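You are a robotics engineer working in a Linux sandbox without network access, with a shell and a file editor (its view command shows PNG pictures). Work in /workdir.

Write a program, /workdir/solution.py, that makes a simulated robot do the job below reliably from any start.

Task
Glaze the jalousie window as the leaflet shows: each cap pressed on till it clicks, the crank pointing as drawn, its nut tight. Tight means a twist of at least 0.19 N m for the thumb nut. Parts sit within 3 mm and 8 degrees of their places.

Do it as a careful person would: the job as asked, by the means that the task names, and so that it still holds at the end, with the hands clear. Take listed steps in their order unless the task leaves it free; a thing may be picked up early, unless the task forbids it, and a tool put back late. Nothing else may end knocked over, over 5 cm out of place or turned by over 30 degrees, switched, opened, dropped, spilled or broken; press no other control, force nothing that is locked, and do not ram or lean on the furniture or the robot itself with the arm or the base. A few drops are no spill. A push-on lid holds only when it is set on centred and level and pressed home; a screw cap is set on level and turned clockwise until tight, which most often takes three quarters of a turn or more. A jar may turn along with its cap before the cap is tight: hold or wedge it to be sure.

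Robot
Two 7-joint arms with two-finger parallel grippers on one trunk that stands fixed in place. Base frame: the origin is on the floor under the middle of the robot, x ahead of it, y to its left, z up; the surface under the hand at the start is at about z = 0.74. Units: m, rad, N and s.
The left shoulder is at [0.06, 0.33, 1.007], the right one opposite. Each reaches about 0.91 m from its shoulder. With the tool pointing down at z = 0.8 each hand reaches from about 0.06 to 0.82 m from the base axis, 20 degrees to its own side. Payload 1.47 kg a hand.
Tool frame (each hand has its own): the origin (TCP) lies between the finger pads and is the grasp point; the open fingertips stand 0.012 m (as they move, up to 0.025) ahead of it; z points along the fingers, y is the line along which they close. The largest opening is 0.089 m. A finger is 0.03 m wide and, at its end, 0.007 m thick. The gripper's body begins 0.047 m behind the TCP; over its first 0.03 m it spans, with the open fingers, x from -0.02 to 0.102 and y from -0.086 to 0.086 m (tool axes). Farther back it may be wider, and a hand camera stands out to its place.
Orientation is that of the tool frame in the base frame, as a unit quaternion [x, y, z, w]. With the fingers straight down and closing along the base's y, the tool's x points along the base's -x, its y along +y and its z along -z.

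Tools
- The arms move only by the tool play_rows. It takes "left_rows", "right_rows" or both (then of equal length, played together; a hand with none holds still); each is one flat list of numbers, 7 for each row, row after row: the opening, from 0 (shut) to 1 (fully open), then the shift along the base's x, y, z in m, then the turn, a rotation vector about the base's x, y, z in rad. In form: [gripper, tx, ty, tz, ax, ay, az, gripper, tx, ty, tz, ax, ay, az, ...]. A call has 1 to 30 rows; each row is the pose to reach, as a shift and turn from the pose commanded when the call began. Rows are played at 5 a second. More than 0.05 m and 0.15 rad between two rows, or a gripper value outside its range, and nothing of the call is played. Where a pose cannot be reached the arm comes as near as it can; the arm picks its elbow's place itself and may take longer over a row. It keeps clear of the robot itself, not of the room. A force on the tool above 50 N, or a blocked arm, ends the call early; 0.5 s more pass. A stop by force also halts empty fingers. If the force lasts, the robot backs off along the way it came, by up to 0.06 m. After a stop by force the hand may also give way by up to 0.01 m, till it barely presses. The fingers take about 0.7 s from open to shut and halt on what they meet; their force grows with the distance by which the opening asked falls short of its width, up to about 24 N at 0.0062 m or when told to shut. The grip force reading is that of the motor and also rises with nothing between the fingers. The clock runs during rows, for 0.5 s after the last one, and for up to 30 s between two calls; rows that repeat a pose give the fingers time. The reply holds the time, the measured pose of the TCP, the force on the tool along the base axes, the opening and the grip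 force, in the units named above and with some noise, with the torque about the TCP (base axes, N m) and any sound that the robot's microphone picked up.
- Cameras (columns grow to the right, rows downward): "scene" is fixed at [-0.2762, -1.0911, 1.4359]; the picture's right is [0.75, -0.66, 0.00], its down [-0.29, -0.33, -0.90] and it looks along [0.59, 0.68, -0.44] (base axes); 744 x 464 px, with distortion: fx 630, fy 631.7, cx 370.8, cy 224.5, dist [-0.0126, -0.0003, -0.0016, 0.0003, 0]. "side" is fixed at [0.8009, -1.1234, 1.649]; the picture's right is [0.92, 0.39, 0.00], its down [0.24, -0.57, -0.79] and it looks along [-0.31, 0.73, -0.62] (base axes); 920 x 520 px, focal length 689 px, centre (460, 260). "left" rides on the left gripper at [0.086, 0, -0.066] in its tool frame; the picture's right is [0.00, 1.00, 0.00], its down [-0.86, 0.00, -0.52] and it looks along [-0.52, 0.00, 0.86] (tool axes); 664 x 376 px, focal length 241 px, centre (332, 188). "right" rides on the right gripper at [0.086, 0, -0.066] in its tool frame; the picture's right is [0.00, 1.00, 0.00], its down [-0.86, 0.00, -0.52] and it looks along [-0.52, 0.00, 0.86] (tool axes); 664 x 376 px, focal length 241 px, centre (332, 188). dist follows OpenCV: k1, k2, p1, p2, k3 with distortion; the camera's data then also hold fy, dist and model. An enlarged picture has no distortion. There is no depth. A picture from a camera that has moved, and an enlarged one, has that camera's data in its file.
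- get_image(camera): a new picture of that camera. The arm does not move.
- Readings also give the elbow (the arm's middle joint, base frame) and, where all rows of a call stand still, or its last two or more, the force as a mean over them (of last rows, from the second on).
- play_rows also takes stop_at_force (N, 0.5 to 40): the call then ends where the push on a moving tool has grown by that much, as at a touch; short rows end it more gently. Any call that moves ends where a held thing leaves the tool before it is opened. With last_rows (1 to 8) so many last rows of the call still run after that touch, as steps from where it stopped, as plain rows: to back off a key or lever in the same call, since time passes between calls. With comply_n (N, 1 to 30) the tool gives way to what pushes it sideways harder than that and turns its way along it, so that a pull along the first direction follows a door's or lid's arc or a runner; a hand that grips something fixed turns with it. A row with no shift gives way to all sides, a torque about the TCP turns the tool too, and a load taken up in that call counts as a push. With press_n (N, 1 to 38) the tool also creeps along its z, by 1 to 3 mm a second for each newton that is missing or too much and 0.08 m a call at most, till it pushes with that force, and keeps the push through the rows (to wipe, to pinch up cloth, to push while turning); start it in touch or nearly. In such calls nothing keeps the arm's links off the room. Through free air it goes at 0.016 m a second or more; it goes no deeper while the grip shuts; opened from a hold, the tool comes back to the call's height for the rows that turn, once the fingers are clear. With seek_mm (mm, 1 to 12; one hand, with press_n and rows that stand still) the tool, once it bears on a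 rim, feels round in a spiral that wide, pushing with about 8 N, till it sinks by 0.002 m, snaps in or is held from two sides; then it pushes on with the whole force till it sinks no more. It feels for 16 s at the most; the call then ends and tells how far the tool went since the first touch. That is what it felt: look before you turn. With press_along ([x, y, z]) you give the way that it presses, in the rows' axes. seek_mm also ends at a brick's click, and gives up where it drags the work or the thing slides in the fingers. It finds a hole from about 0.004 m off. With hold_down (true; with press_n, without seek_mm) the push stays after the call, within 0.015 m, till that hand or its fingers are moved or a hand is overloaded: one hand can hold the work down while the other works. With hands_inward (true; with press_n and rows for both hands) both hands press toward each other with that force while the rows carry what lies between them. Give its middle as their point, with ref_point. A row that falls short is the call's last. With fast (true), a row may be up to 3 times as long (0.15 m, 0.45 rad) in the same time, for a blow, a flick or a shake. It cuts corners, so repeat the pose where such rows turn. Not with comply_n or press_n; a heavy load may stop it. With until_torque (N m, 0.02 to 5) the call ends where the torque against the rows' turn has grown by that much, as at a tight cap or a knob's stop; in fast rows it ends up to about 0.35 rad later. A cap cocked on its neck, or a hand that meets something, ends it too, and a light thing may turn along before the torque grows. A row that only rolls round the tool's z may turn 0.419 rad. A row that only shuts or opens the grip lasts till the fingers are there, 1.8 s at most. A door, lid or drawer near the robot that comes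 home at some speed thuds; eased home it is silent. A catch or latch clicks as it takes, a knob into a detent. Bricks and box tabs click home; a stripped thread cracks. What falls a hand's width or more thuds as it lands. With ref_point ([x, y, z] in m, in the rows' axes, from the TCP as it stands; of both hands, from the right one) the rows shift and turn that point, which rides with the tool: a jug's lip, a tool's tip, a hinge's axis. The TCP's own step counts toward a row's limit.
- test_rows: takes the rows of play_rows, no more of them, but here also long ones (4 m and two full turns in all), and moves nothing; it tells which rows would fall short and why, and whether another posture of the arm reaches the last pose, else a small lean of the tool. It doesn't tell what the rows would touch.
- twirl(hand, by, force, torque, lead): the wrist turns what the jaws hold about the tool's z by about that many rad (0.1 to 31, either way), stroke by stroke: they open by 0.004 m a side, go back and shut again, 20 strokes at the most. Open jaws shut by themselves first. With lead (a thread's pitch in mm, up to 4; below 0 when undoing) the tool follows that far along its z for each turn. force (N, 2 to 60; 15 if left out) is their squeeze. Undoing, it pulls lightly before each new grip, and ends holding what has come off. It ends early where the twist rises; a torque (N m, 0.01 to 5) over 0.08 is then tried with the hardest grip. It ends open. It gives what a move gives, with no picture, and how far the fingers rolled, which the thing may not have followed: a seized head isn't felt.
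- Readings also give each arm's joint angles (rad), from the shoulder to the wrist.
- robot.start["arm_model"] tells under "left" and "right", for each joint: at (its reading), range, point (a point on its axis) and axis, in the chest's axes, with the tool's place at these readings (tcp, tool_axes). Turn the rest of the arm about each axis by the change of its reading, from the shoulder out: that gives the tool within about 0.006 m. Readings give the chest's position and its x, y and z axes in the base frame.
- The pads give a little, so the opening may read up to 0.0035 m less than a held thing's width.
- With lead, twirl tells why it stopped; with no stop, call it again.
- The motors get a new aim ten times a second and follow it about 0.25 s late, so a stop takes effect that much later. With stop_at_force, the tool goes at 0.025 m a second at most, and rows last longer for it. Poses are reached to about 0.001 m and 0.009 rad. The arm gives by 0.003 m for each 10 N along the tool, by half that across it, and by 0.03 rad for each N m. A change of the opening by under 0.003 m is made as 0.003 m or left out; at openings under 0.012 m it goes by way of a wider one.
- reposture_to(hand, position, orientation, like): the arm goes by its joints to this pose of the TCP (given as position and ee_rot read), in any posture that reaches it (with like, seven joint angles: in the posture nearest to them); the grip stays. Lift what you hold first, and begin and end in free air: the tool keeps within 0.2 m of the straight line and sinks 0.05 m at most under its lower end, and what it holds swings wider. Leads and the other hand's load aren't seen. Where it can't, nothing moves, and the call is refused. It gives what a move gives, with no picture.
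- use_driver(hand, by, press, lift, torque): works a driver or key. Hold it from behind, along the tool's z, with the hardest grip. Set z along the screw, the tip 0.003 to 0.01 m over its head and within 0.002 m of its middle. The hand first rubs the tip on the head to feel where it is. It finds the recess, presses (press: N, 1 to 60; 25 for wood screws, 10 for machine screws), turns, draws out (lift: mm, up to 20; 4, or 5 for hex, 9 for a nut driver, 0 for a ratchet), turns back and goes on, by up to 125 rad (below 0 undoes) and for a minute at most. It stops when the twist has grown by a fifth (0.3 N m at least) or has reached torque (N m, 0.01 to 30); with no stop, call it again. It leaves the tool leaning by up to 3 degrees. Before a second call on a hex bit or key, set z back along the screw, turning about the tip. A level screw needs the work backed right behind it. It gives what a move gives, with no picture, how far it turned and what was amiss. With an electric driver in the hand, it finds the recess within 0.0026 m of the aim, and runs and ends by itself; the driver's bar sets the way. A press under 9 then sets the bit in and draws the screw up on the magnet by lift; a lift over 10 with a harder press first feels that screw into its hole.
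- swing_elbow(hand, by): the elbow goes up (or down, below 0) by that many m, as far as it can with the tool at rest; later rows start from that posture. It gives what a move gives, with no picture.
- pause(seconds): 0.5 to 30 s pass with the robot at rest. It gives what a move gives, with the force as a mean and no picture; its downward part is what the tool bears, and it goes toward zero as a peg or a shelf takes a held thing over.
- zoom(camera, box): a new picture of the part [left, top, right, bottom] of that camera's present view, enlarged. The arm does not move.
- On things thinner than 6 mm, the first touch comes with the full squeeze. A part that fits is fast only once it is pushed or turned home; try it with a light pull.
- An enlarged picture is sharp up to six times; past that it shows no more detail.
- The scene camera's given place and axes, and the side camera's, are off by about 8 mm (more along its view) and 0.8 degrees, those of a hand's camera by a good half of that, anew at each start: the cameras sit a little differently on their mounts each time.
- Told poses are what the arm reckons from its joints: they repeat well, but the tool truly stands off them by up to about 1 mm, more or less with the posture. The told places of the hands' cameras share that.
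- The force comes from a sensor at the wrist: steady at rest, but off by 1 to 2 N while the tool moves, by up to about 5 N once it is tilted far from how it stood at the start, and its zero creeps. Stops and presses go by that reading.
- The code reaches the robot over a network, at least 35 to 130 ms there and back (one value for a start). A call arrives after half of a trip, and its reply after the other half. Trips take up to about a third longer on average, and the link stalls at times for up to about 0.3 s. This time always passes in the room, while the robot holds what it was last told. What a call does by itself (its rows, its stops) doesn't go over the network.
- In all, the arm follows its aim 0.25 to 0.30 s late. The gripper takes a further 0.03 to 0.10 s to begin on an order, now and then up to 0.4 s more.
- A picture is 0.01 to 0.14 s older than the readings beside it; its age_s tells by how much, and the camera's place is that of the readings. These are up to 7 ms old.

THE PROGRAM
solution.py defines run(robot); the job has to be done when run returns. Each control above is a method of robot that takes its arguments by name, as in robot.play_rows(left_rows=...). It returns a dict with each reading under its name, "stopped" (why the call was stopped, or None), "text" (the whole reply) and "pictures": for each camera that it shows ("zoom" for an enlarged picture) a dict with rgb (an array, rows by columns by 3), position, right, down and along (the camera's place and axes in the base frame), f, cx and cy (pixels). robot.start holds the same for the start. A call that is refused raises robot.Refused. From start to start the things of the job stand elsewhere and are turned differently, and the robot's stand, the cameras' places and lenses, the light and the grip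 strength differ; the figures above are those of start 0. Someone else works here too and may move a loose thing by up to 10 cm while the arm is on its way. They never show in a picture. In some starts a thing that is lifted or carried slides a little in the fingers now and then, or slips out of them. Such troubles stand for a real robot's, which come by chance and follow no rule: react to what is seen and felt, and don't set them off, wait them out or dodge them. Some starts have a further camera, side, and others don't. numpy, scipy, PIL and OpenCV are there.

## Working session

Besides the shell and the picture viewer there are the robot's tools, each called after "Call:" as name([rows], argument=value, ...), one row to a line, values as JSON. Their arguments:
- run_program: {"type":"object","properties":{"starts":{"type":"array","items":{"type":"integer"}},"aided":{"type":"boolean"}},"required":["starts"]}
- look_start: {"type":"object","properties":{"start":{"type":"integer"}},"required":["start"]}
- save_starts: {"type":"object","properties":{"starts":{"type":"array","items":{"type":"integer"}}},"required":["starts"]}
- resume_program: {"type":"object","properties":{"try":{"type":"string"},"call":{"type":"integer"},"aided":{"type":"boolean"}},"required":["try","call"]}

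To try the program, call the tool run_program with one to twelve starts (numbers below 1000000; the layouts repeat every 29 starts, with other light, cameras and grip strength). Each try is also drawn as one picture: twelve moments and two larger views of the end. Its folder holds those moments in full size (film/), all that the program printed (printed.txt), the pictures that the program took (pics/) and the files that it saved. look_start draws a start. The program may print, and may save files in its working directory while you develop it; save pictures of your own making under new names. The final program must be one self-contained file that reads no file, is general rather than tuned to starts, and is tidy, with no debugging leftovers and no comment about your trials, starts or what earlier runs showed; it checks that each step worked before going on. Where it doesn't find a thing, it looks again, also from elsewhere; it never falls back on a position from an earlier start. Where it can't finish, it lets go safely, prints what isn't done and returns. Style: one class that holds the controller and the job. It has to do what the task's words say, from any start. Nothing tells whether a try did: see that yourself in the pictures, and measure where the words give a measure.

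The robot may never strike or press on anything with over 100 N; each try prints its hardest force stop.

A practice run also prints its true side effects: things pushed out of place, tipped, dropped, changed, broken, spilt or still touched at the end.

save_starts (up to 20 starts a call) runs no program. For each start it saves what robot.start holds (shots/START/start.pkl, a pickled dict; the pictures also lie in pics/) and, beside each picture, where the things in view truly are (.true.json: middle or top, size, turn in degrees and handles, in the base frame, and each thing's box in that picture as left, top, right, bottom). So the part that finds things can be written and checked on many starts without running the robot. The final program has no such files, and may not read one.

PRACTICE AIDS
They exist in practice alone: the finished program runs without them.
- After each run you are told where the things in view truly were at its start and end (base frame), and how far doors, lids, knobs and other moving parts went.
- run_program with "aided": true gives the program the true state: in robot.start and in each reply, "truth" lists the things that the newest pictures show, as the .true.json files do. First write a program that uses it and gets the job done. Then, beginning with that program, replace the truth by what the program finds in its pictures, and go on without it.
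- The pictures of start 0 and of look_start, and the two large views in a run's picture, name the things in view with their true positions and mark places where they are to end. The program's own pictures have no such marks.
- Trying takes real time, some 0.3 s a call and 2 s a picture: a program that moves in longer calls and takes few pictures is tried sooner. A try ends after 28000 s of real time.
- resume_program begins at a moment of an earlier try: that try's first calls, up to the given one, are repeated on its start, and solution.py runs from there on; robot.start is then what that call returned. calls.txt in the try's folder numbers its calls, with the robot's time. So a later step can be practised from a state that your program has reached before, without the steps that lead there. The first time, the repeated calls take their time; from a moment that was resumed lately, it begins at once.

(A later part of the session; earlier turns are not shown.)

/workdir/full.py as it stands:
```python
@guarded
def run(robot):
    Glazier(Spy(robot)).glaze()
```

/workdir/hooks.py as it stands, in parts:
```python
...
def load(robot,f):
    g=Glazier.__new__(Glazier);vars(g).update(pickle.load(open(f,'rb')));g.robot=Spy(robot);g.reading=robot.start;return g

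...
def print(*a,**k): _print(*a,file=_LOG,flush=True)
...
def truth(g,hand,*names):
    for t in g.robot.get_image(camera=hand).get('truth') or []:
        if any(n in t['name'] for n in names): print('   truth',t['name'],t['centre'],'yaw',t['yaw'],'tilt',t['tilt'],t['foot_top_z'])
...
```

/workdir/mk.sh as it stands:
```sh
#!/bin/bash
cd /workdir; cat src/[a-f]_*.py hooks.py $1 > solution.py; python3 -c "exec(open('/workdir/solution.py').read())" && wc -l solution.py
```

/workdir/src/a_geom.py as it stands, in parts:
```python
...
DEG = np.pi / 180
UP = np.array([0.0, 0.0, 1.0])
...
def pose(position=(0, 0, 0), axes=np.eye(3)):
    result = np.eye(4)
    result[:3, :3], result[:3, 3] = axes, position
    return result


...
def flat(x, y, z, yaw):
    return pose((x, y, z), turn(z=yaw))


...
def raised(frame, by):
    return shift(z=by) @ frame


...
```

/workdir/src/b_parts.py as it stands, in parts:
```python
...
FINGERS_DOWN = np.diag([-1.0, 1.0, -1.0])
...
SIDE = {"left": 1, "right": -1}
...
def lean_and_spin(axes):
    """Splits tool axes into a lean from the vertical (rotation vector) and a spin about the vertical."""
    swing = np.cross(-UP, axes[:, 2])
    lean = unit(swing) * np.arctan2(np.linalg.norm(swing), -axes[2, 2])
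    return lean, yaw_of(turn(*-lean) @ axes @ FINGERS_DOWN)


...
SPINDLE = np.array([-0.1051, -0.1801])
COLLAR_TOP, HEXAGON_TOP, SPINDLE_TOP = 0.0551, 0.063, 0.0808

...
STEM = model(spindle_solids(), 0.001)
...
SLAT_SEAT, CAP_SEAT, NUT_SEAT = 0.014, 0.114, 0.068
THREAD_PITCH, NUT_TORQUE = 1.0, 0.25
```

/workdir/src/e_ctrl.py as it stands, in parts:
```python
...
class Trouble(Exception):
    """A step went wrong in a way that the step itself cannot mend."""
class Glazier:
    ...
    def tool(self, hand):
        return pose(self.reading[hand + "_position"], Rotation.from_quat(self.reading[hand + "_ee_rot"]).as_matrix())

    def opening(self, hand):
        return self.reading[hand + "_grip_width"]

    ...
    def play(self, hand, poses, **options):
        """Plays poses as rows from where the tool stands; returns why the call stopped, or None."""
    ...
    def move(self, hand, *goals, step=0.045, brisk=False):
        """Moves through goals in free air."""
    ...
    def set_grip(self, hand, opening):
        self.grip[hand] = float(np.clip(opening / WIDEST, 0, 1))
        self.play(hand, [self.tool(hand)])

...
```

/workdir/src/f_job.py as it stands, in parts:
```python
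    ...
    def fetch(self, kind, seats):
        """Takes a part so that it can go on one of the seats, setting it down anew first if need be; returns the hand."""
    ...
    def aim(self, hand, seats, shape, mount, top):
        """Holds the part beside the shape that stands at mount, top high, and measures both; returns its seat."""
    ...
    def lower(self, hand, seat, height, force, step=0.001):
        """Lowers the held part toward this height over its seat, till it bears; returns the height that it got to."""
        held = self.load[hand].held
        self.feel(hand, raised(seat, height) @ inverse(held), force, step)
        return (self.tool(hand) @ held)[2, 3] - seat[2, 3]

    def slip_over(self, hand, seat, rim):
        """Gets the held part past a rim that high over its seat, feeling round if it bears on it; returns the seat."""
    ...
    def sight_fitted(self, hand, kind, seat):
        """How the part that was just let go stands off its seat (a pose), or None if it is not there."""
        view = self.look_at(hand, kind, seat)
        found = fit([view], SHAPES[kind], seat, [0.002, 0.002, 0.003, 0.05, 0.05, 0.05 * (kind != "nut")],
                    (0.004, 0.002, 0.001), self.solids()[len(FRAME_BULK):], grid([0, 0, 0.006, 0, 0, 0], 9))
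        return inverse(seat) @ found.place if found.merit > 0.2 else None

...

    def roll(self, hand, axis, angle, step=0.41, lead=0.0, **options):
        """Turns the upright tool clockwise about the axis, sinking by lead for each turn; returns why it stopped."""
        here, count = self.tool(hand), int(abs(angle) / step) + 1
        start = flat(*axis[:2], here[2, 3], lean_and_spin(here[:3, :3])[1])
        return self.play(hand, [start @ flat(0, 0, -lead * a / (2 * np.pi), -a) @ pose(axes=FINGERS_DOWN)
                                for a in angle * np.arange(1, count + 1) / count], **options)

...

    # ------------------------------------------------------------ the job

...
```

```bash
cd /workdir; W=200 ./lg | grep -v 'part#.*True' | tail -100
```

```text
 fit#1 [24] find_window m0.36 n1055 d [0.2 -2.2 -0.2 -0. -0. -0.1]
 fit#2 [27] find_window m0.31 n1059 d [-0.7 2.5 1.8 0. -0. 0.6]
 fit#3 [34] sight_frame m0.30 n1124 d [1.6 0.8 1. 0. -0.2 0.1]
 fit#13 [45] sight_frame m0.32 n664 d [0.3 0.9 -1.6 -0. -0.1 0. ]
 fit#14 [47] sight_frame m0.38 n648 d [-1. -0.1 0.2 -0.1 -0.1 0. ]
 fit#15 [49] sight_frame m0.37 n1067 d [2. 0.8 2.2 -0. -0.1 -0.1]
 take [50] crank at [491. 205.8 173.8] right cost 2.6 pitch 40 slide 0 w 24 open 38 head -6
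 lifted t= 49.2 21.1 23.8 [-0.4, 0.7, -0.4]
 fit#18 [60] sight_frame m0.27 n420 d [-1.2 -1. -1.1 0. -0.1 0.2]
 fit#19 [61] check_load m0.42 n149 d [0.8 0. -0.1 -0.1 -0.2 -0.1]
 fit#20 [61] aim m0.38 n183 d [-0.2 0.7 0.1 -0. 0. 0. ]
 [64] lower to 20.7 f3 -> 20.7 [0.1 0.2 20.7 0. -0. 0. ] [0.0, 0.4, -0.7] 
 [65] lower to 9.9 f3 -> 9.6 [-0.5 0. 9.6 0.1 -0.1 0.1] [-0.2, 0.8, -0.6] 
 [66] t=63.4 {f: 5} STOP row 12 force []
 [66] lower to -4.0 f5 -> 1.2 [-0.2 -0.4 1.2 0.1 -0.1 0.1] [0.0, 0.5, 0.0] STOP
 [67] t=64.8 {f: 6} STOP row 4 force []
 [67] lower to -4.0 f6 -> 1.2 [-0.2 -0.4 1.2 0.1 -0.1 0.1] [-0.1, 0.8, 0.3] STOP
 fit#21 [70] sight_fitted m0.38 n155 d [0.9 0.2 0.7 -0.7 1.5 -0.2]
== crank: call 70 t=67 real=110
 take [70] nut at [302.1 -233.6 0. ] right cost 0.0 pitch 0 slide 0 w 25 open 39 head 15
 lifted t= 75.9 24.8 24.0 [0.1, 0.0, 0.0]
 fit#23 [78] sight_frame m0.38 n264 d [-0.5 -0. -1.4 -0.2 0. 0.1]
 fit#24 [79] check_load m0.23 n85 d [0.1 -0. -0.1 0. -0.3 -0. ]
 fit#25 [79] aim m0.35 n63 d [-0.7 0.1 0.1 0. -0. -0. ]
 [81] t=82.8 {f: 3} STOP row 8 force []
 [81] lower to 7.8 f3 -> 7.5 [-0.1 -0. 7.5 0.2 -0. -0. ] [0.0, 0.6, -0.9] STOP
 [82] t=83.9 {f: 3} STOP row 3 force []
 [82] lower to 0.0 f3 -> 7.5 [-0.1 -0. 7.5 0.2 -0. -0. ] [-0.3, 0.2, 0.5] STOP
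 roll t 86.3 [0.7 0.8 6.8] [0.1 0.1] [2.3, 1.1, -0.2] [0.07, -0.2, 0.0] 2.053 0.0248
 roll t 91.0 [-0.2 0.5 6.5] [0.2 -0.3] [-0.7, 0.6, 0.4] [0.0, -0.07, 0.02] -2.117 0.0248
 roll t 94.2 [0.9 -1.1 5.8] [-0.1 -0.3] [2.6, -1.2, 0.1] [-0.04, -0.05, 0.03] 2.0 0.0244
 roll t 99.0 [0.1 0.5 6.7] [0.2 -0.1] [0.0, 2.7, 0.2] [0.02, -0.08, 0.02] -2.204 0.0248
 roll t 102.2 [0.9 -0.9 5.7] [0.1 -0.2] [3.0, -0.7, 0.2] [0.04, -0.18, 0.0] 2.023 0.0248
 roll t 106.9 [0.5 0.1 5.9] [-0.1 0.1] [-0.3, -2.0, 0.0] [0.0, -0.07, 0.01] -2.19 0.0248
 roll t 111.4 [1.1 -0.4 4.8] [0.2 -0.1] [3.4, -1.0, 0.4] [-0.06, -0.12, 0.03] 2.03 0.0248
 roll t 116.4 [-0.2 0.3 5.4] [0.1 -0. ] [0.0, 3.0, 0.2] [-0.01, -0.02, 0.01] -2.208 0.0244
 roll t 119.2 [0.9 -1. 4.4] [-0.1 -0.2] [1.8, -1.0, 0.1] [-0.05, -0.11, -0.01] 2.053 0.0244
 roll t 124.0 [-0. 0.3 4.5] [0.1 -0.2] [-0.1, 1.5, 0.1] [-0.01, -0.03, 0.02] -2.192 0.0248
 roll t 126.7 [1.1 -1.1 3.4] [-0.3 -0.2] [2.5, -1.3, 0.2] [0.0, -0.21, 0.02] 2.066 0.0248
 roll t 131.6 [0.5 0.3 3.9] [-0. -0.3] [-0.1, 2.0, 0.3] [0.05, -0.06, 0.03] -2.199 0.0244
 roll t 134.4 [0.7 -0.6 3.2] [-0.1 -0.2] [2.7, -0.6, 0.2] [0.02, -0.23, 0.03] 2.058 0.0244
 roll t 139.3 [0.3 0.2 3.2] [0.1 -0.4] [-0.1, 1.7, 0.5] [0.01, -0.06, 0.0] -2.201 0.0248
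 roll t 142.5 [0.8 -0.4 2.3] [-0.4 -0.4] [2.1, -0.3, 0.4] [-0.02, -0.23, 0.01] 2.077 0.0248
 roll t 147.3 [0.8 0.4 2.2] [-0. -0.1] [-0.1, -1.1, 0.3] [-0.07, -0.1, -0.02] -2.197 0.0248
 roll t 150.4 [1. 0.2 1.3] [0. -0.2] [2.4, -0.5, 0.2] [-0.02, -0.12, 0.02] 2.061 0.0248
 roll t 155.6 [-0.9 0.6 1.4] [0. -0.] [-0.3, 0.4, 0.4] [-0.11, -0.08, -0.02] -2.199 0.0244
 [119] t=156.9 {'until_torque': 0.06} STOP stopped in row 4 (right hand): the torque grew by the amount asked; the commanded pose is now the measured one []
 roll t 156.9 [0.1 1.6 1.1] [0.3 -0.3] [1.0, 0.0, 0.4] [-0.07, 0.1, -0.03] -1.337 0.024
 truth window crank [0.335, -0.05, 0.813] yaw -31.0 tilt 0 [0.796, 0.83]
 truth thumb nut [0.31, -0.035, 0.815] yaw -103.0 tilt 0 [0.808, 0.822]
 roll t 160.4 [0.5 -0.2 1.2] [-0. 0.1] [0.3, -0.6, 0.3] [-0.08, -0.04, -0.02] -0.009 0.0248
 roll t 161.4 [0.5 -0.2 1.2] [0. -0.1] [3.0, -1.6, 0.3] [-0.01, -0.08, 0.07] 0.035 0.0248
 roll t 162.4 [0.5 -0.1 1.2] [0.2 -0.3] [5.3, -0.2, 0.0] [-0.08, -0.11, 0.09] 0.086 0.0248
 roll t 163.4 [0.2 -0.3 1.3] [-0.3 -0.1] [4.5, -0.5, 0.6] [0.01, -0.17, 0.09] 0.148 0.0248
 roll t 164.4 [-0.6 -0.7 1. ] [-0.1 0.2] [3.0, -2.8, 0.6] [-0.07, -0.15, 0.08] 0.187 0.0248
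 roll t 165.5 [-0.3 -0.5 1. ] [0. -0.1] [3.3, -3.3, 0.4] [-0.01, -0.1, 0.05] 0.236 0.0248
 roll t 166.5 [-0.4 -0.4 1. ] [0.1 0.1] [3.0, -3.1, 0.4] [-0.11, -0.22, 0.05] 0.284 0.0244
 roll t 167.5 [-0.2 -0.3 1. ] [-0.2 -0.1] [1.5, -3.7, 1.0] [-0.12, -0.08, 0.11] 0.342 0.0244
 roll t 168.5 [-0.1 -0.2 1. ] [0. -0.] [2.5, -5.0, 1.4] [-0.25, -0.08, 0.12] 0.382 0.024
 roll t 169.5 [-0.1 -0. 1. ] [0.2 -0.2] [4.6, -4.0, 0.4] [-0.23, -0.16, 0.15] 0.431 0.024
 roll t 170.5 [0.2 -0.1 0.8] [-0.2 -0. ] [3.6, -4.9, 0.7] [-0.12, -0.16, 0.17] 0.489 0.0244
 roll t 171.4 [-0. -0.1 0.8] [-0. 0.3] [4.8, -5.0, 0.6] [-0.19, -0.16, 0.2] 0.529 0.0244
 roll t 172.4 [0. -0.1 0.8] [0. -0.2] [4.9, -5.3, 0.5] [-0.22, -0.15, 0.28] 0.581 0.0244
 roll t 173.4 [-0.1 0. 0.8] [0.2 0.1] [4.4, -5.0, 0.5] [-0.22, -0.16, 0.25] 0.623 0.0244
 roll t 174.4 [-0.1 -0.1 1. ] [-0.2 -0.2] [3.3, -5.3, 1.3] [-0.19, -0.2, 0.19] 0.688 0.0248
 roll t 175.4 [-0.7 0.1 0.9] [0.1 0. ] [1.8, -6.5, 2.4] [-0.14, -0.15, 0.2] 0.73 0.0248
 roll t 176.5 [-1.1 0.3 0.9] [-0.1 0.1] [2.3, -5.7, 1.6] [-0.2, -0.1, 0.06] 0.784 0.0248
 truth window crank [0.335, -0.05, 0.813] yaw -31.0 tilt 0 [0.796, 0.83]
 truth thumb nut [0.31, -0.035, 0.815] yaw -123.0 tilt 0 [0.808, 0.822]
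 roll t 179.9 [1.3 0.7 1.1] [0.1 0.4] [2.9, -2.7, 0.4] [-0.1, -0.07, -0.05] 0.009 0.0244
 roll t 180.9 [1.2 0.3 1.5] [0.2 -0.5] [7.3, -0.6, 0.4] [-0.06, -0.22, 0.16] 0.059 0.024
 roll t 181.9 [0.9 0. 1.5] [-0.3 0. ] [9.1, -2.5, 0.4] [-0.06, -0.27, 0.18] 0.112 0.0244
 roll t 182.9 [0.3 -0.3 1.3] [0.2 0.1] [10.1, -1.4, 0.4] [-0.14, -0.27, 0.21] 0.147 0.0244
 roll t 183.9 [-0.1 -0.5 1.3] [0. -0.1] [9.5, -2.1, 0.1] [-0.01, -0.2, 0.17] 0.202 0.0248
 roll t 184.9 [-0.7 -0.6 1.4] [0. -0.] [8.2, -4.5, 0.1] [-0.15, -0.25, 0.18] 0.251 0.0248
 roll t 185.9 [-1.3 -0.8 1.5] [-0.2 0.4] [6.0, -5.9, 0.3] [-0.12, -0.18, 0.17] 0.298 0.0248
 roll t 186.8 [-0.8 -0.6 1.4] [-0.3 -0.2] [5.8, -8.1, 0.6] [-0.18, -0.2, 0.12] 0.361 0.0248
 roll t 187.8 [-0.3 -0.1 1.4] [0.1 -0.1] [6.4, -7.6, 0.5] [-0.21, -0.16, 0.08] 0.403 0.0248
 roll t 188.8 [-0.2 -0.2 1.4] [0.1 0.1] [5.0, -8.7, 2.2] [-0.27, -0.19, 0.1] 0.452 0.0248
 roll t 189.8 [0.1 -0. 1.4] [0.1 0. ] [5.4, -8.3, 1.3] [-0.24, -0.17, 0.07] 0.499 0.0248
 roll t 190.8 [0.1 -0. 1.4] [-0.1 -0.1] [5.1, -7.3, 1.0] [-0.31, -0.18, 0.06] 0.559 0.0244
 roll t 191.8 [-0.4 -0.1 1.4] [-0.1 0.2] [4.8, -8.1, 1.4] [-0.26, -0.14, 0.19] 0.602 0.024
 roll t 192.8 [-0.4 -0.1 1.3] [0. -0.2] [5.7, -8.5, 1.5] [-0.22, -0.11, 0.24] 0.651 0.0244
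 roll t 193.8 [-0.5 -0.1 1.3] [0. -0.1] [5.2, -8.0, 1.0] [-0.2, -0.14, 0.2] 0.703 0.0244
 roll t 194.8 [-0.5 -0. 1.2] [-0.1 -0. ] [2.9, -9.4, 2.3] [-0.2, -0.13, 0.25] 0.75 0.0248
 roll t 195.7 [-0.7 0.1 1.1] [0.2 0.5] [2.7, -9.2, 2.4] [-0.26, -0.11, 0.21] 0.785 0.0248
 truth window crank [0.335, -0.05, 0.813] yaw -31.0 tilt 0 [0.796, 0.83]
 truth thumb nut [0.31, -0.035, 0.815] yaw -126.0 tilt 0 [0.808, 0.822]
 fit#26 [163] sight_fitted m0.44 n92 d [0.9 -0.1 2. -0.9 0.6 -0. ]
== nut: call 163 t=198 real=309
```

```bash
cd /workdir; python3 - <<'E'
s=open('src/f_job.py').read()
i=s.index('    def roll(');j=s.index('    # ------------------------------------------------------------ the job')
s=s[:i]+'''    def roll(self, hand, point, angle, step=0.41, sink=0.0, **options):
        """Turns the upright tool clockwise with its TCP at point, sinking by sink; returns why it stopped."""
        start, count = flat(*point, lean_and_spin(self.tool(hand)[:3, :3])[1]), int(abs(angle) / step) + 1
        return self.play(hand, [start @ flat(0, 0, -sink * part, -angle * part) @ pose(axes=FINGERS_DOWN)
                                for part in np.arange(1, count + 1) / count], **options)

    def new_hold(self, hand, point, joint):
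        """Opens the fingers round the nut, rolls back till the wrist is at this angle, and shuts them again."""
        self.set_grip(hand, 0.034)
        self.roll(hand, point, joint + SIDE[hand] * self.reading[hand + "_joint angles"][6])
        if np.linalg.norm(self.tool(hand)[:3, 3] - point) > 0.0007:
            self.roll(hand, point, 0)
        self.set_grip(hand, 0)
        if abs(self.opening(hand) - 0.024) > 0.004:
            raise Trouble("the fingers did not shut on the nut")

    def twist_felt(self, hand, readings):
        """The mean torque with which the tool is held back from turning clockwise."""
        return np.mean([self.robot.pause(seconds=0.5)[hand + "_ft_torque"][2] for _ in range(readings)])

    def run_nut_down(self, hand, point):
        """Turns the nut down, stroke by stroke, till it bears on the crank; returns where the TCP then is."""
        for _ in range(20):
            self.new_hold(hand, point, -2.2)
            sink = THREAD_PITCH * 4.4 / (2 * np.pi)
            if self.roll(hand, point, 4.4, sink=sink, until_torque=0.08):
                return point
            point = point - min(sink, point[2] - self.table - NUT_SEAT - 0.027) * UP
        raise Trouble("the nut turns without coming tight")

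    def tighten_nut(self, hand, point):
        """Turns the nut on in small steps till the twist is enough; returns the highest twist that was measured."""
        highest = 0.0
        for _ in range(8):
            self.set_grip(hand, 0.034)
            zero = self.twist_felt(hand, 4)
            self.new_hold(hand, point, 0)
            for _ in range(14):
                self.roll(hand, point, 0.05, 0.03)
                print("     ", round(self.reading[hand + "_ft_torque"][2] - zero, 2), self.reading[hand + "_force"], self.opening(hand))
                if self.reading[hand + "_ft_torque"][2] - zero > max(highest, NUT_TIGHT):
                    highest = max(highest, self.twist_felt(hand, 3) - zero)
                    print("  twist", round(highest, 3), round(zero, 3))
                if highest > NUT_AIM:
                    return highest
        return highest

    def fit_nut(self):
        """Sets the nut on the spindle and turns it down till it is tight."""
        seats = [self.frame @ flat(*SPINDLE, NUT_SEAT, k * 30 * DEG) for k in range(12)]
        hand = self.fetch("nut", seats)
        seat = self.slip_over(hand, self.aim(hand, seats, STEM, self.frame, SPINDLE_TOP), SPINDLE_TOP - NUT_SEAT)
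        self.lower(hand, seat, 0, 3)
        del self.load[hand]
        self.fitted.append(Record(kind="nut", place=seat))
        point = self.run_nut_down(hand, np.array([*seat[:2, 3], self.tool(hand)[2, 3]]))
        truth(self, hand, "nut", "crank")
        twist_reached = self.tighten_nut(hand, point)
        self.set_grip(hand, 0.036)
        self.move(hand, raised(self.tool(hand), 0.04))
        truth(self, hand, "nut", "crank")
        self.sight_fitted(hand, "nut", seat)

'''+s[j:]
open('src/f_job.py','w').write(s)
s=open('src/b_parts.py').read()
s=s.replace('THREAD_PITCH, NUT_TORQUE = 1.0, 0.25','THREAD_PITCH, NUT_TIGHT, NUT_AIM = 0.001, 0.19, 0.24').replace('COLLAR_TOP, HEXAGON_TOP, SPINDLE_TOP = 0.0551, 0.063, 0.0808','COLLAR_TOP, HEXAGON_TOP, SPINDLE_TOP = 0.0551, 0.063, 0.0808')
open('src/b_parts.py','w').write(s)
E
./mk.sh full.py
```

```text
1461 solution.py
```

Call:
run_program(starts=[2,3], aided=true)

```text
start 2: the program ran to its end; ended at 119 s after 100 calls; force stops 0; side effects: none; picture: runs/017_start2/film.png
truly, at the start (base frame, m): green slat middle [0.427, 0.565, 0.798], turned -77.0 degrees; green slat middle [0.444, 0.487, 0.798], turned -77.0 degrees; frosted slat middle [0.418, 0.604, 0.798], turned -77.0 degrees; frosted slat middle [0.435, 0.526, 0.798], turned -77.0 degrees; window crank middle [0.52, 0.115, 0.757], turned -124.0 degrees; clip cap middle [0.411, 0.031, 0.748], turned -140.0 degrees; clip cap middle [0.673, -0.326, 0.748], turned 95.0 degrees; clip cap middle [0.462, -0.128, 0.748], turned -104.0 degrees; clip cap middle [0.3, 0.0, 0.748], turned 101.0 degrees; clip cap middle [0.322, -0.272, 0.748], turned 56.0 degrees; clip cap middle [0.576, -0.328, 0.748], turned -94.0 degrees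; clip cap middle [0.517, 0.034, 0.748], turned -66.0 degrees; clip cap middle [0.399, -0.107, 0.748], turned -116.0 degrees; thumb nut middle [0.622, -0.06, 0.747], turned 12.0 degrees; slat holder middle [0.431, 0.546, 0.76], turned -77.0 degrees
truly, at the end (base frame, m): green slat middle [0.427, 0.565, 0.798], turned -77.0 degrees; green slat middle [0.444, 0.487, 0.798], turned -77.0 degrees; frosted slat middle [0.418, 0.604, 0.798], turned -77.0 degrees; frosted slat middle [0.435, 0.526, 0.798], turned -77.0 degrees; window crank middle [0.53, -0.1, 0.757], turned 180.0 degrees; clip cap middle [0.366, -0.071, 0.748], turned 90.0 degrees; clip cap middle [0.673, -0.326, 0.748], turned 95.0 degrees; clip cap middle [0.462, -0.128, 0.748], turned -104.0 degrees; clip cap middle [0.3, 0.0, 0.748], turned 101.0 degrees; clip cap middle [0.322, -0.272, 0.748], turned 56.0 degrees; clip cap middle [0.576, -0.328, 0.748], turned -94.0 degrees; clip cap middle [0.426, -0.07, 0.748], turned -90.0 degrees; clip cap middle [0.399, -0.107, 0.748], turned -116.0 degrees; thumb nut middle [0.622, -0.06, 0.747], turned 12.0 degrees; slat holder middle [0.431, 0.546, 0.76], turned -77.0 degrees
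real 183

start 3: the program ran to its end; ended at 396 s after 275 calls; force stops 1, the hardest at 50 N; side effects: none; picture: runs/017_start3/film.png
truly, at the start (base frame, m): green slat middle [0.529, 0.464, 0.798], turned -97.0 degrees; green slat middle [0.519, 0.384, 0.798], turned -97.0 degrees; frosted slat middle [0.534, 0.503, 0.798], turned -97.0 degrees; frosted slat middle [0.524, 0.424, 0.798], turned -97.0 degrees; window crank middle [0.632, 0.106, 0.757], turned 38.0 degrees; clip cap middle [0.737, -0.049, 0.748], turned -58.0 degrees; clip cap middle [0.54, -0.167, 0.748], turned 18.0 degrees; clip cap middle [0.771, -0.097, 0.748], turned 126.0 degrees; clip cap middle [0.649, -0.209, 0.748], turned -11.0 degrees; clip cap middle [0.54, 0.029, 0.748], turned 117.0 degrees; clip cap middle [0.489, -0.012, 0.748], turned -52.0 degrees; clip cap middle [0.643, -0.051, 0.748], turned 18.0 degrees; clip cap middle [0.488, -0.208, 0.748], turned -143.0 degrees; thumb nut middle [0.579, -0.283, 0.747], turned 138.0 degrees; slat holder middle [0.526, 0.444, 0.76], turned -97.0 degrees
truly, at the end (base frame, m): green slat middle [0.566, 0.172, 0.804], turned -90.0 degrees; green slat middle [0.565, 0.261, 0.804], turned -90.0 degrees; frosted slat middle [0.565, -0.006, 0.804], turned -90.0 degrees; frosted slat middle [0.565, 0.083, 0.804], turned -90.0 degrees; window crank middle [0.466, -0.276, 0.757], turned 0.0 degrees; clip cap middle [0.737, -0.049, 0.748], turned -58.0 degrees; clip cap middle [0.54, -0.167, 0.748], turned 18.0 degrees; clip cap middle [0.771, -0.097, 0.748], turned 126.0 degrees; clip cap middle [0.649, -0.209, 0.748], turned -11.0 degrees; clip cap middle [0.651, 0.259, 0.862], turned 91.0 degrees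; clip cap middle [0.561, -0.216, 0.748], turned -90.0 degrees; clip cap middle [0.451, -0.171, 0.748], turned -89.0 degrees; clip cap middle [0.725, 0.228, 0.752], turned -171.0 degrees; thumb nut middle [0.579, -0.283, 0.747], turned 138.0 degrees; slat holder middle [0.526, 0.444, 0.76], turned -97.0 degrees
real 595
```

```bash
cd /workdir; ls runs | tail -3; W=170 ./lg 017_start2 | grep -v -E 'part#.*True|sight_frame|row [0-9]+ force \[\]' | head -150
```

```text
016_start1
017_start2
017_start3
 fit#1 [24] find_window m0.38 n1048 d [-3. -1.3 -0.6 -0. -0. -0.2]
 fit#2 [27] find_window m0.34 n1067 d [3.3 -0.1 1.5 0. -0. 0.4]
 take [50] crank at [536.1 138.9 -124. ] right cost 1.8 pitch 40 slide 0 w 24 open 38 head 56
 lifted t= 50.9 22.0 27.9 [0.2, 0.5, -0.2]
 fit#18 [60] check_load m0.42 n107 d [0.8 0.2 -0.3 -0.3 -0.4 1.1]
 take [64] cap at [516.8 33.2 23.2] right cost 2.0 pitch 10 slide 0 w 23 open 37 head -67
 lifted t= 71.8 22.9 28.1 [-0.4, -0.2, 0.2]
 fit#20 [73] check_load m0.59 n79 d [0.2 -0. -0.5 0. -0.1 -0. ]
 take [77] cap at [410.6 29.9 130.7] left cost 1.5 pitch 20 slide 0 w 23 open 37 head -139
 lifted t= 91.3 23.2 28.1 [0.1, 0.0, -0.2]
 fit#22 [87] check_load m0.65 n79 d [1.7 -0.3 -0.2 -0. 0. 0. ]
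== clearing_the_frame: call 91 t=104 real=164
 [92] t=105.3 {'fast': True} STOP stopped in row 6 (left hand): the arm was blocked (arm near the other arm); the commanded pose is now the measured one ['right hand out 
slat 1: the right hand did not get through: stopped in row 6 (left hand): the arm was blocked (arm near the other arm); the commanded pose is now the measured one
 [94] t=111.2 {'fast': True} ['right hand out of reach, approached as far as the arm can: row 1 (row 1: the arm would meet the other arm; short by 0.011 m and 0.017 rad)'
slat 1: the right hand did not get through: out of reach
 [95] t=112.0 {'fast': True} ['right hand out of reach, approached as far as the arm can: row 1 (row 1: the arm would meet the other arm; short by 0.051 m and 0.07 rad)']
slat 1: the right hand did not get through: out of reach
 [96] t=112.8 {'fast': True} ['right hand out of reach, approached as far as the arm can: row 1 (row 1: the arm would meet the other arm; short by 0.052 m and 0.052 rad)'
slat 1: the right hand did not get through: out of reach
 [97] t=113.5 {'fast': True} ['right hand out of reach, approached as far as the arm can: row 1 (row 1: the arm would meet the other arm; short by 0.052 m and 0.052 rad)'
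slat 1: the right hand did not get through: out of reach
 [98] t=114.3 {'fast': True} ['right hand out of reach, approached as far as the arm can: row 1 (row 1: the arm would meet the other arm; short by 0.052 m and 0.052 rad)'
slat 1: the right hand did not get through: out of reach
== slat_1: call 98 t=114 real=177
Not done: slat 1, slat 2, slat 3, slat 4, far cap 1, far cap 2, far cap 3, far cap 4, near cap 1, near cap 2, near cap 3, near cap 4, the crank, the thumb nut
```

```bash
cd /workdir; W=190 ./lg 017_start3 | grep -v -E 'part#.*True|sight_frame|row [0-9]+ force \[\]' | sed -n '/== slat_4/,$p' | head -90;  W=190 ./lg 017_start3 | grep -E '^==|^[a-z]' | head -20
```

```text
== slat_4: call 191 t=251 real=403
 take [191] cap at [486.7 -210.6 127.3] left cost 0.0 pitch 20 slide 0 w 20 open 34 head -53
 lifted t= 263.4 20.1 28.1 [0.3, 0.0, 0.3]
 fit#56 [203] check_load m0.47 n66 d [0. -0.2 1.1 -0. 0.4 0. ]
 fit#57 [203] aim m0.36 n187 d [-0. -0.2 0. 0. -0. 0. ]
 [207] lower to 2.6 f3 -> 2.2 [0.1 -0.2 2.2 -0. 0.1 0.3] [-0.2, 0.7, 0.3] 
 [208] lower to -8.0 f13 -> -0.3 [0.3 0.2 -0.3 0.3 -0.1 -0.2] [-5.5, 1.2, 10.0] 
 [209] t=277.9 {} ['heard: snap']
 fit#58 [211] sight_fitted m0.60 n92 d [-0.5 -0.1 1.6 -0.3 1.7 -0.5]
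far cap 1: the cap has not clicked
 take [216] cap at [725.3 359.1 89.4] left cost 0.2 pitch 20 slide 0 w 20 open 34 head -91
 part#61 cap False m0.00 g0.00 n92 [725.3 359.1 738.5 89.4]
far cap 1: a cap is no longer where it lay
 take [224] cap at [725.8 358.8 89.3] left cost 0.2 pitch 20 slide 0 w 20 open 34 head -91
 part#64 cap False m0.00 g0.00 n92 [725.8 358.8 738.5 89.3]
far cap 1: a cap is no longer where it lay
 take [232] cap at [600.4 -171.6 0. ] left cost 0.8 pitch 20 slide 0 w 20 open 34 head 0
 lifted t= 343.1 20.1 27.6 [0.1, 0.3, 0.3]
 fit#69 [243] check_load m0.31 n64 d [-0. -0.7 0.3 0. -0.2 0. ]
 fit#70 [243] aim m0.06 n189 d [0.1 -0.1 -0. -0. -0. 0. ]
 [244] t=348.2 {'fast': False} STOP stopped in row 2 (left hand): the force on the tool passed its limit at 50 N (the readings are from after the stop); the commanded pose is now the measure
far cap 1: the left hand did not get through: stopped in row 2 (left hand): the force on the tool passed its limit at 50 N (the readings are from after the stop); the commanded pose is now t
 fit#72 [248] check_load m0.26 n79 d [2.3 0.1 2.1 0. 0.3 -0. ]
 fit#73 [248] aim m0.06 n186 d [0.2 -0.1 0. -0. 0. -0. ]
 [250] t=353.4 {'fast': False} ['heard: thud']
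 [252] lower to 2.6 f3 -> 4.7 [0.3 -0.2 4.7 -0.3 -0.3 0.4] [0.2, 0.4, 0.9] STOP
 [257] lower to 2.6 f3 -> 4.7 [0.1 -0.4 4.7 -0.1 0.1 -0.2] [0.1, -0.1, 0.8] STOP
 [262] lower to 2.6 f3 -> 2.2 [-0.9 -0.5 2.2 -0.2 0.2 -0.2] [0.1, 0.6, -0.4] 
 [263] lower to -8.0 f13 -> -1.9 [-1.9 -0.6 -1.9 0.1 -0.1 0.2] [-4.7, 0.8, 2.0] STOP
 fit#74 [266] sight_fitted m0.13 n92 d [0. -0.9 -0.3 0.6 -0.2 0.1]
far cap 1: the cap has not clicked
 take [271] cap at [555.4 -216.7 0. ] left cost 0.8 pitch 20 slide 0 w 20 open 34 head 0
far cap 1: a cap is no longer where it lay
== far_cap_1: call 274 t=390 real=589
Not done: far cap 1, far cap 2, far cap 3, far cap 4, near cap 1, near cap 2, near cap 3, near cap 4, the crank, the thumb nut
== clearing_the_frame: call 99 t=125 real=197
== slat_1: call 120 t=155 real=246
== slat_2: call 143 t=186 real=293
== slat_3: call 166 t=217 real=346
== slat_4: call 191 t=251 real=403
far cap 1: the cap has not clicked
far cap 1: a cap is no longer where it lay
far cap 1: a cap is no longer where it lay
far cap 1: the left hand did not get through: stopped in row 2 (left hand): the force on the tool passed its limit at 50 N (the readings are from after the stop); the commanded pose is now t
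far cap 1: the cap has not clicked
far cap 1: a cap is no longer where it lay
== far_cap_1: call 274 t=390 real=589
```

View /workdir/runs/017_start3/film.png

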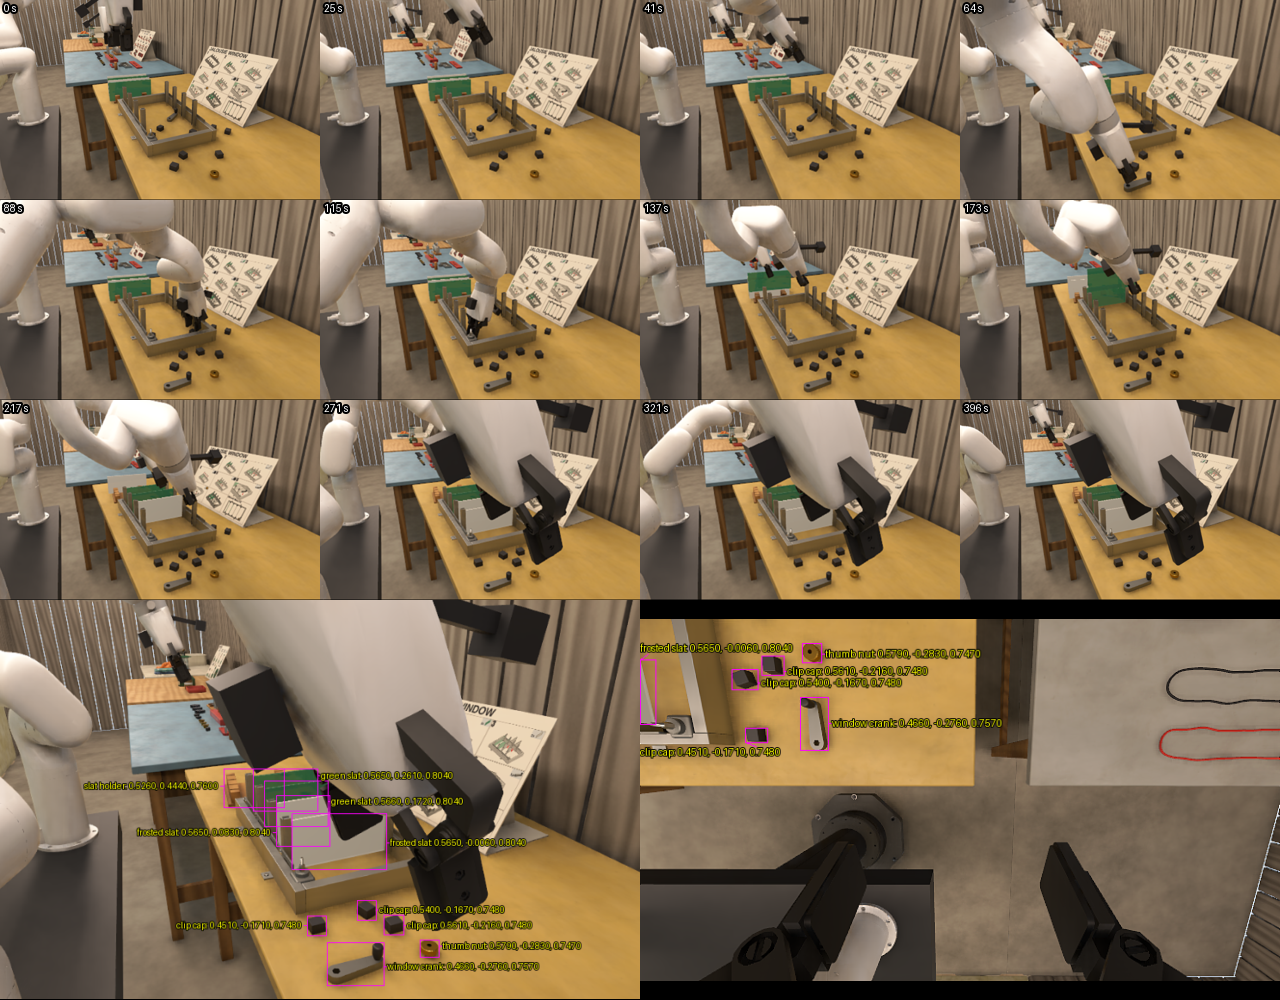

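```bash
cd /workdir; W=190 ./lg 017_start3 | grep -E 'slat_from_side|take_slat|STOP' | head -30; W=190 ./lg 017_start3 | grep -A3 -B3 '\[274\]\|\[273\]'
```

```text
 [58] t=61.1 {f: 2.5} STOP row 7 force []
 [71] t=80.6 {f: 2.5} STOP row 8 force []
 [85] t=100.9 {f: 2.5} STOP row 7 force []
 [97] t=122.9 {f: 2.5} STOP row 8 force []
 fit#22 [102] take_slat m0.43 n72 d [0.6 -0.1 0. 0. 0. -0.1]
 fit#25 [110] slat_from_side m0.37 n115 d [-0.7 0.1 0. 0. -0.1 0. ]
 fit#27 [112] slat_from_side m0.42 n112 d [-0.2 0.3 -0.5 0.1 0.3 0. ]
 [117] t=152.7 {f: 5} STOP row 9 force []
 fit#29 [120] slat_from_side m0.32 n78 d [0. 0.1 0.8 0. 0.2 -0. ]
 fit#30 [123] take_slat m0.46 n131 d [0.4 -0.5 0.1 -0.1 0. -0.1]
 fit#33 [132] slat_from_side m0.30 n116 d [-0.4 0.1 1.4 0. -0.5 0. ]
 fit#35 [134] slat_from_side m0.45 n112 d [0.1 0.2 -0.8 0.1 0.6 -0. ]
 [140] t=183.9 {f: 5} STOP row 9 force []
 fit#37 [143] slat_from_side m0.26 n78 d [0. 0.2 1. 0.1 0.3 -0. ]
 fit#38 [146] take_slat m0.57 n131 d [0.1 0.1 0.1 -0.3 0. -0. ]
 fit#41 [155] slat_from_side m0.36 n116 d [0.6 -0.6 0.8 -0.1 -0.4 -0. ]
 fit#43 [159] slat_from_side m0.48 n112 d [0.3 -0.1 -0.6 -0. 0.1 -0. ]
 [163] t=214.7 {f: 5} STOP row 8 force []
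 fit#45 [166] slat_from_side m0.67 n78 d [0. 0.5 0.2 0.2 0.2 -0. ]
 fit#46 [169] take_slat m0.73 n131 d [0.3 -0.1 0.1 -0.3 0. -0. ]
 fit#49 [178] slat_from_side m0.37 n115 d [0.1 -0.2 1. -0. 0.1 -0. ]
 fit#51 [182] slat_from_side m0.41 n111 d [0. -0.3 -0.7 -0. -0. -0. ]
 [188] t=249.0 {f: 5} STOP row 9 force []
 fit#53 [191] slat_from_side m0.59 n78 d [0. 0.5 0.2 0.2 0.1 -0. ]
 [244] t=348.2 {'fast': False} STOP stopped in row 2 (left hand): the force on the tool passed its limit at 50 N (the readings are from after the stop); the commanded pose is now the measure
 [252] t=357.2 {f: 3} STOP row 10 force []
 [252] lower to 2.6 f3 -> 4.7 [0.3 -0.2 4.7 -0.3 -0.3 0.4] [0.2, 0.4, 0.9] STOP
 [257] t=363.3 {f: 3} STOP row 9 force []
 [257] lower to 2.6 f3 -> 4.7 [0.1 -0.4 4.7 -0.1 0.1 -0.2] [0.1, -0.1, 0.8] STOP
 [263] t=372.1 {f: 13} STOP row 11 force []
```

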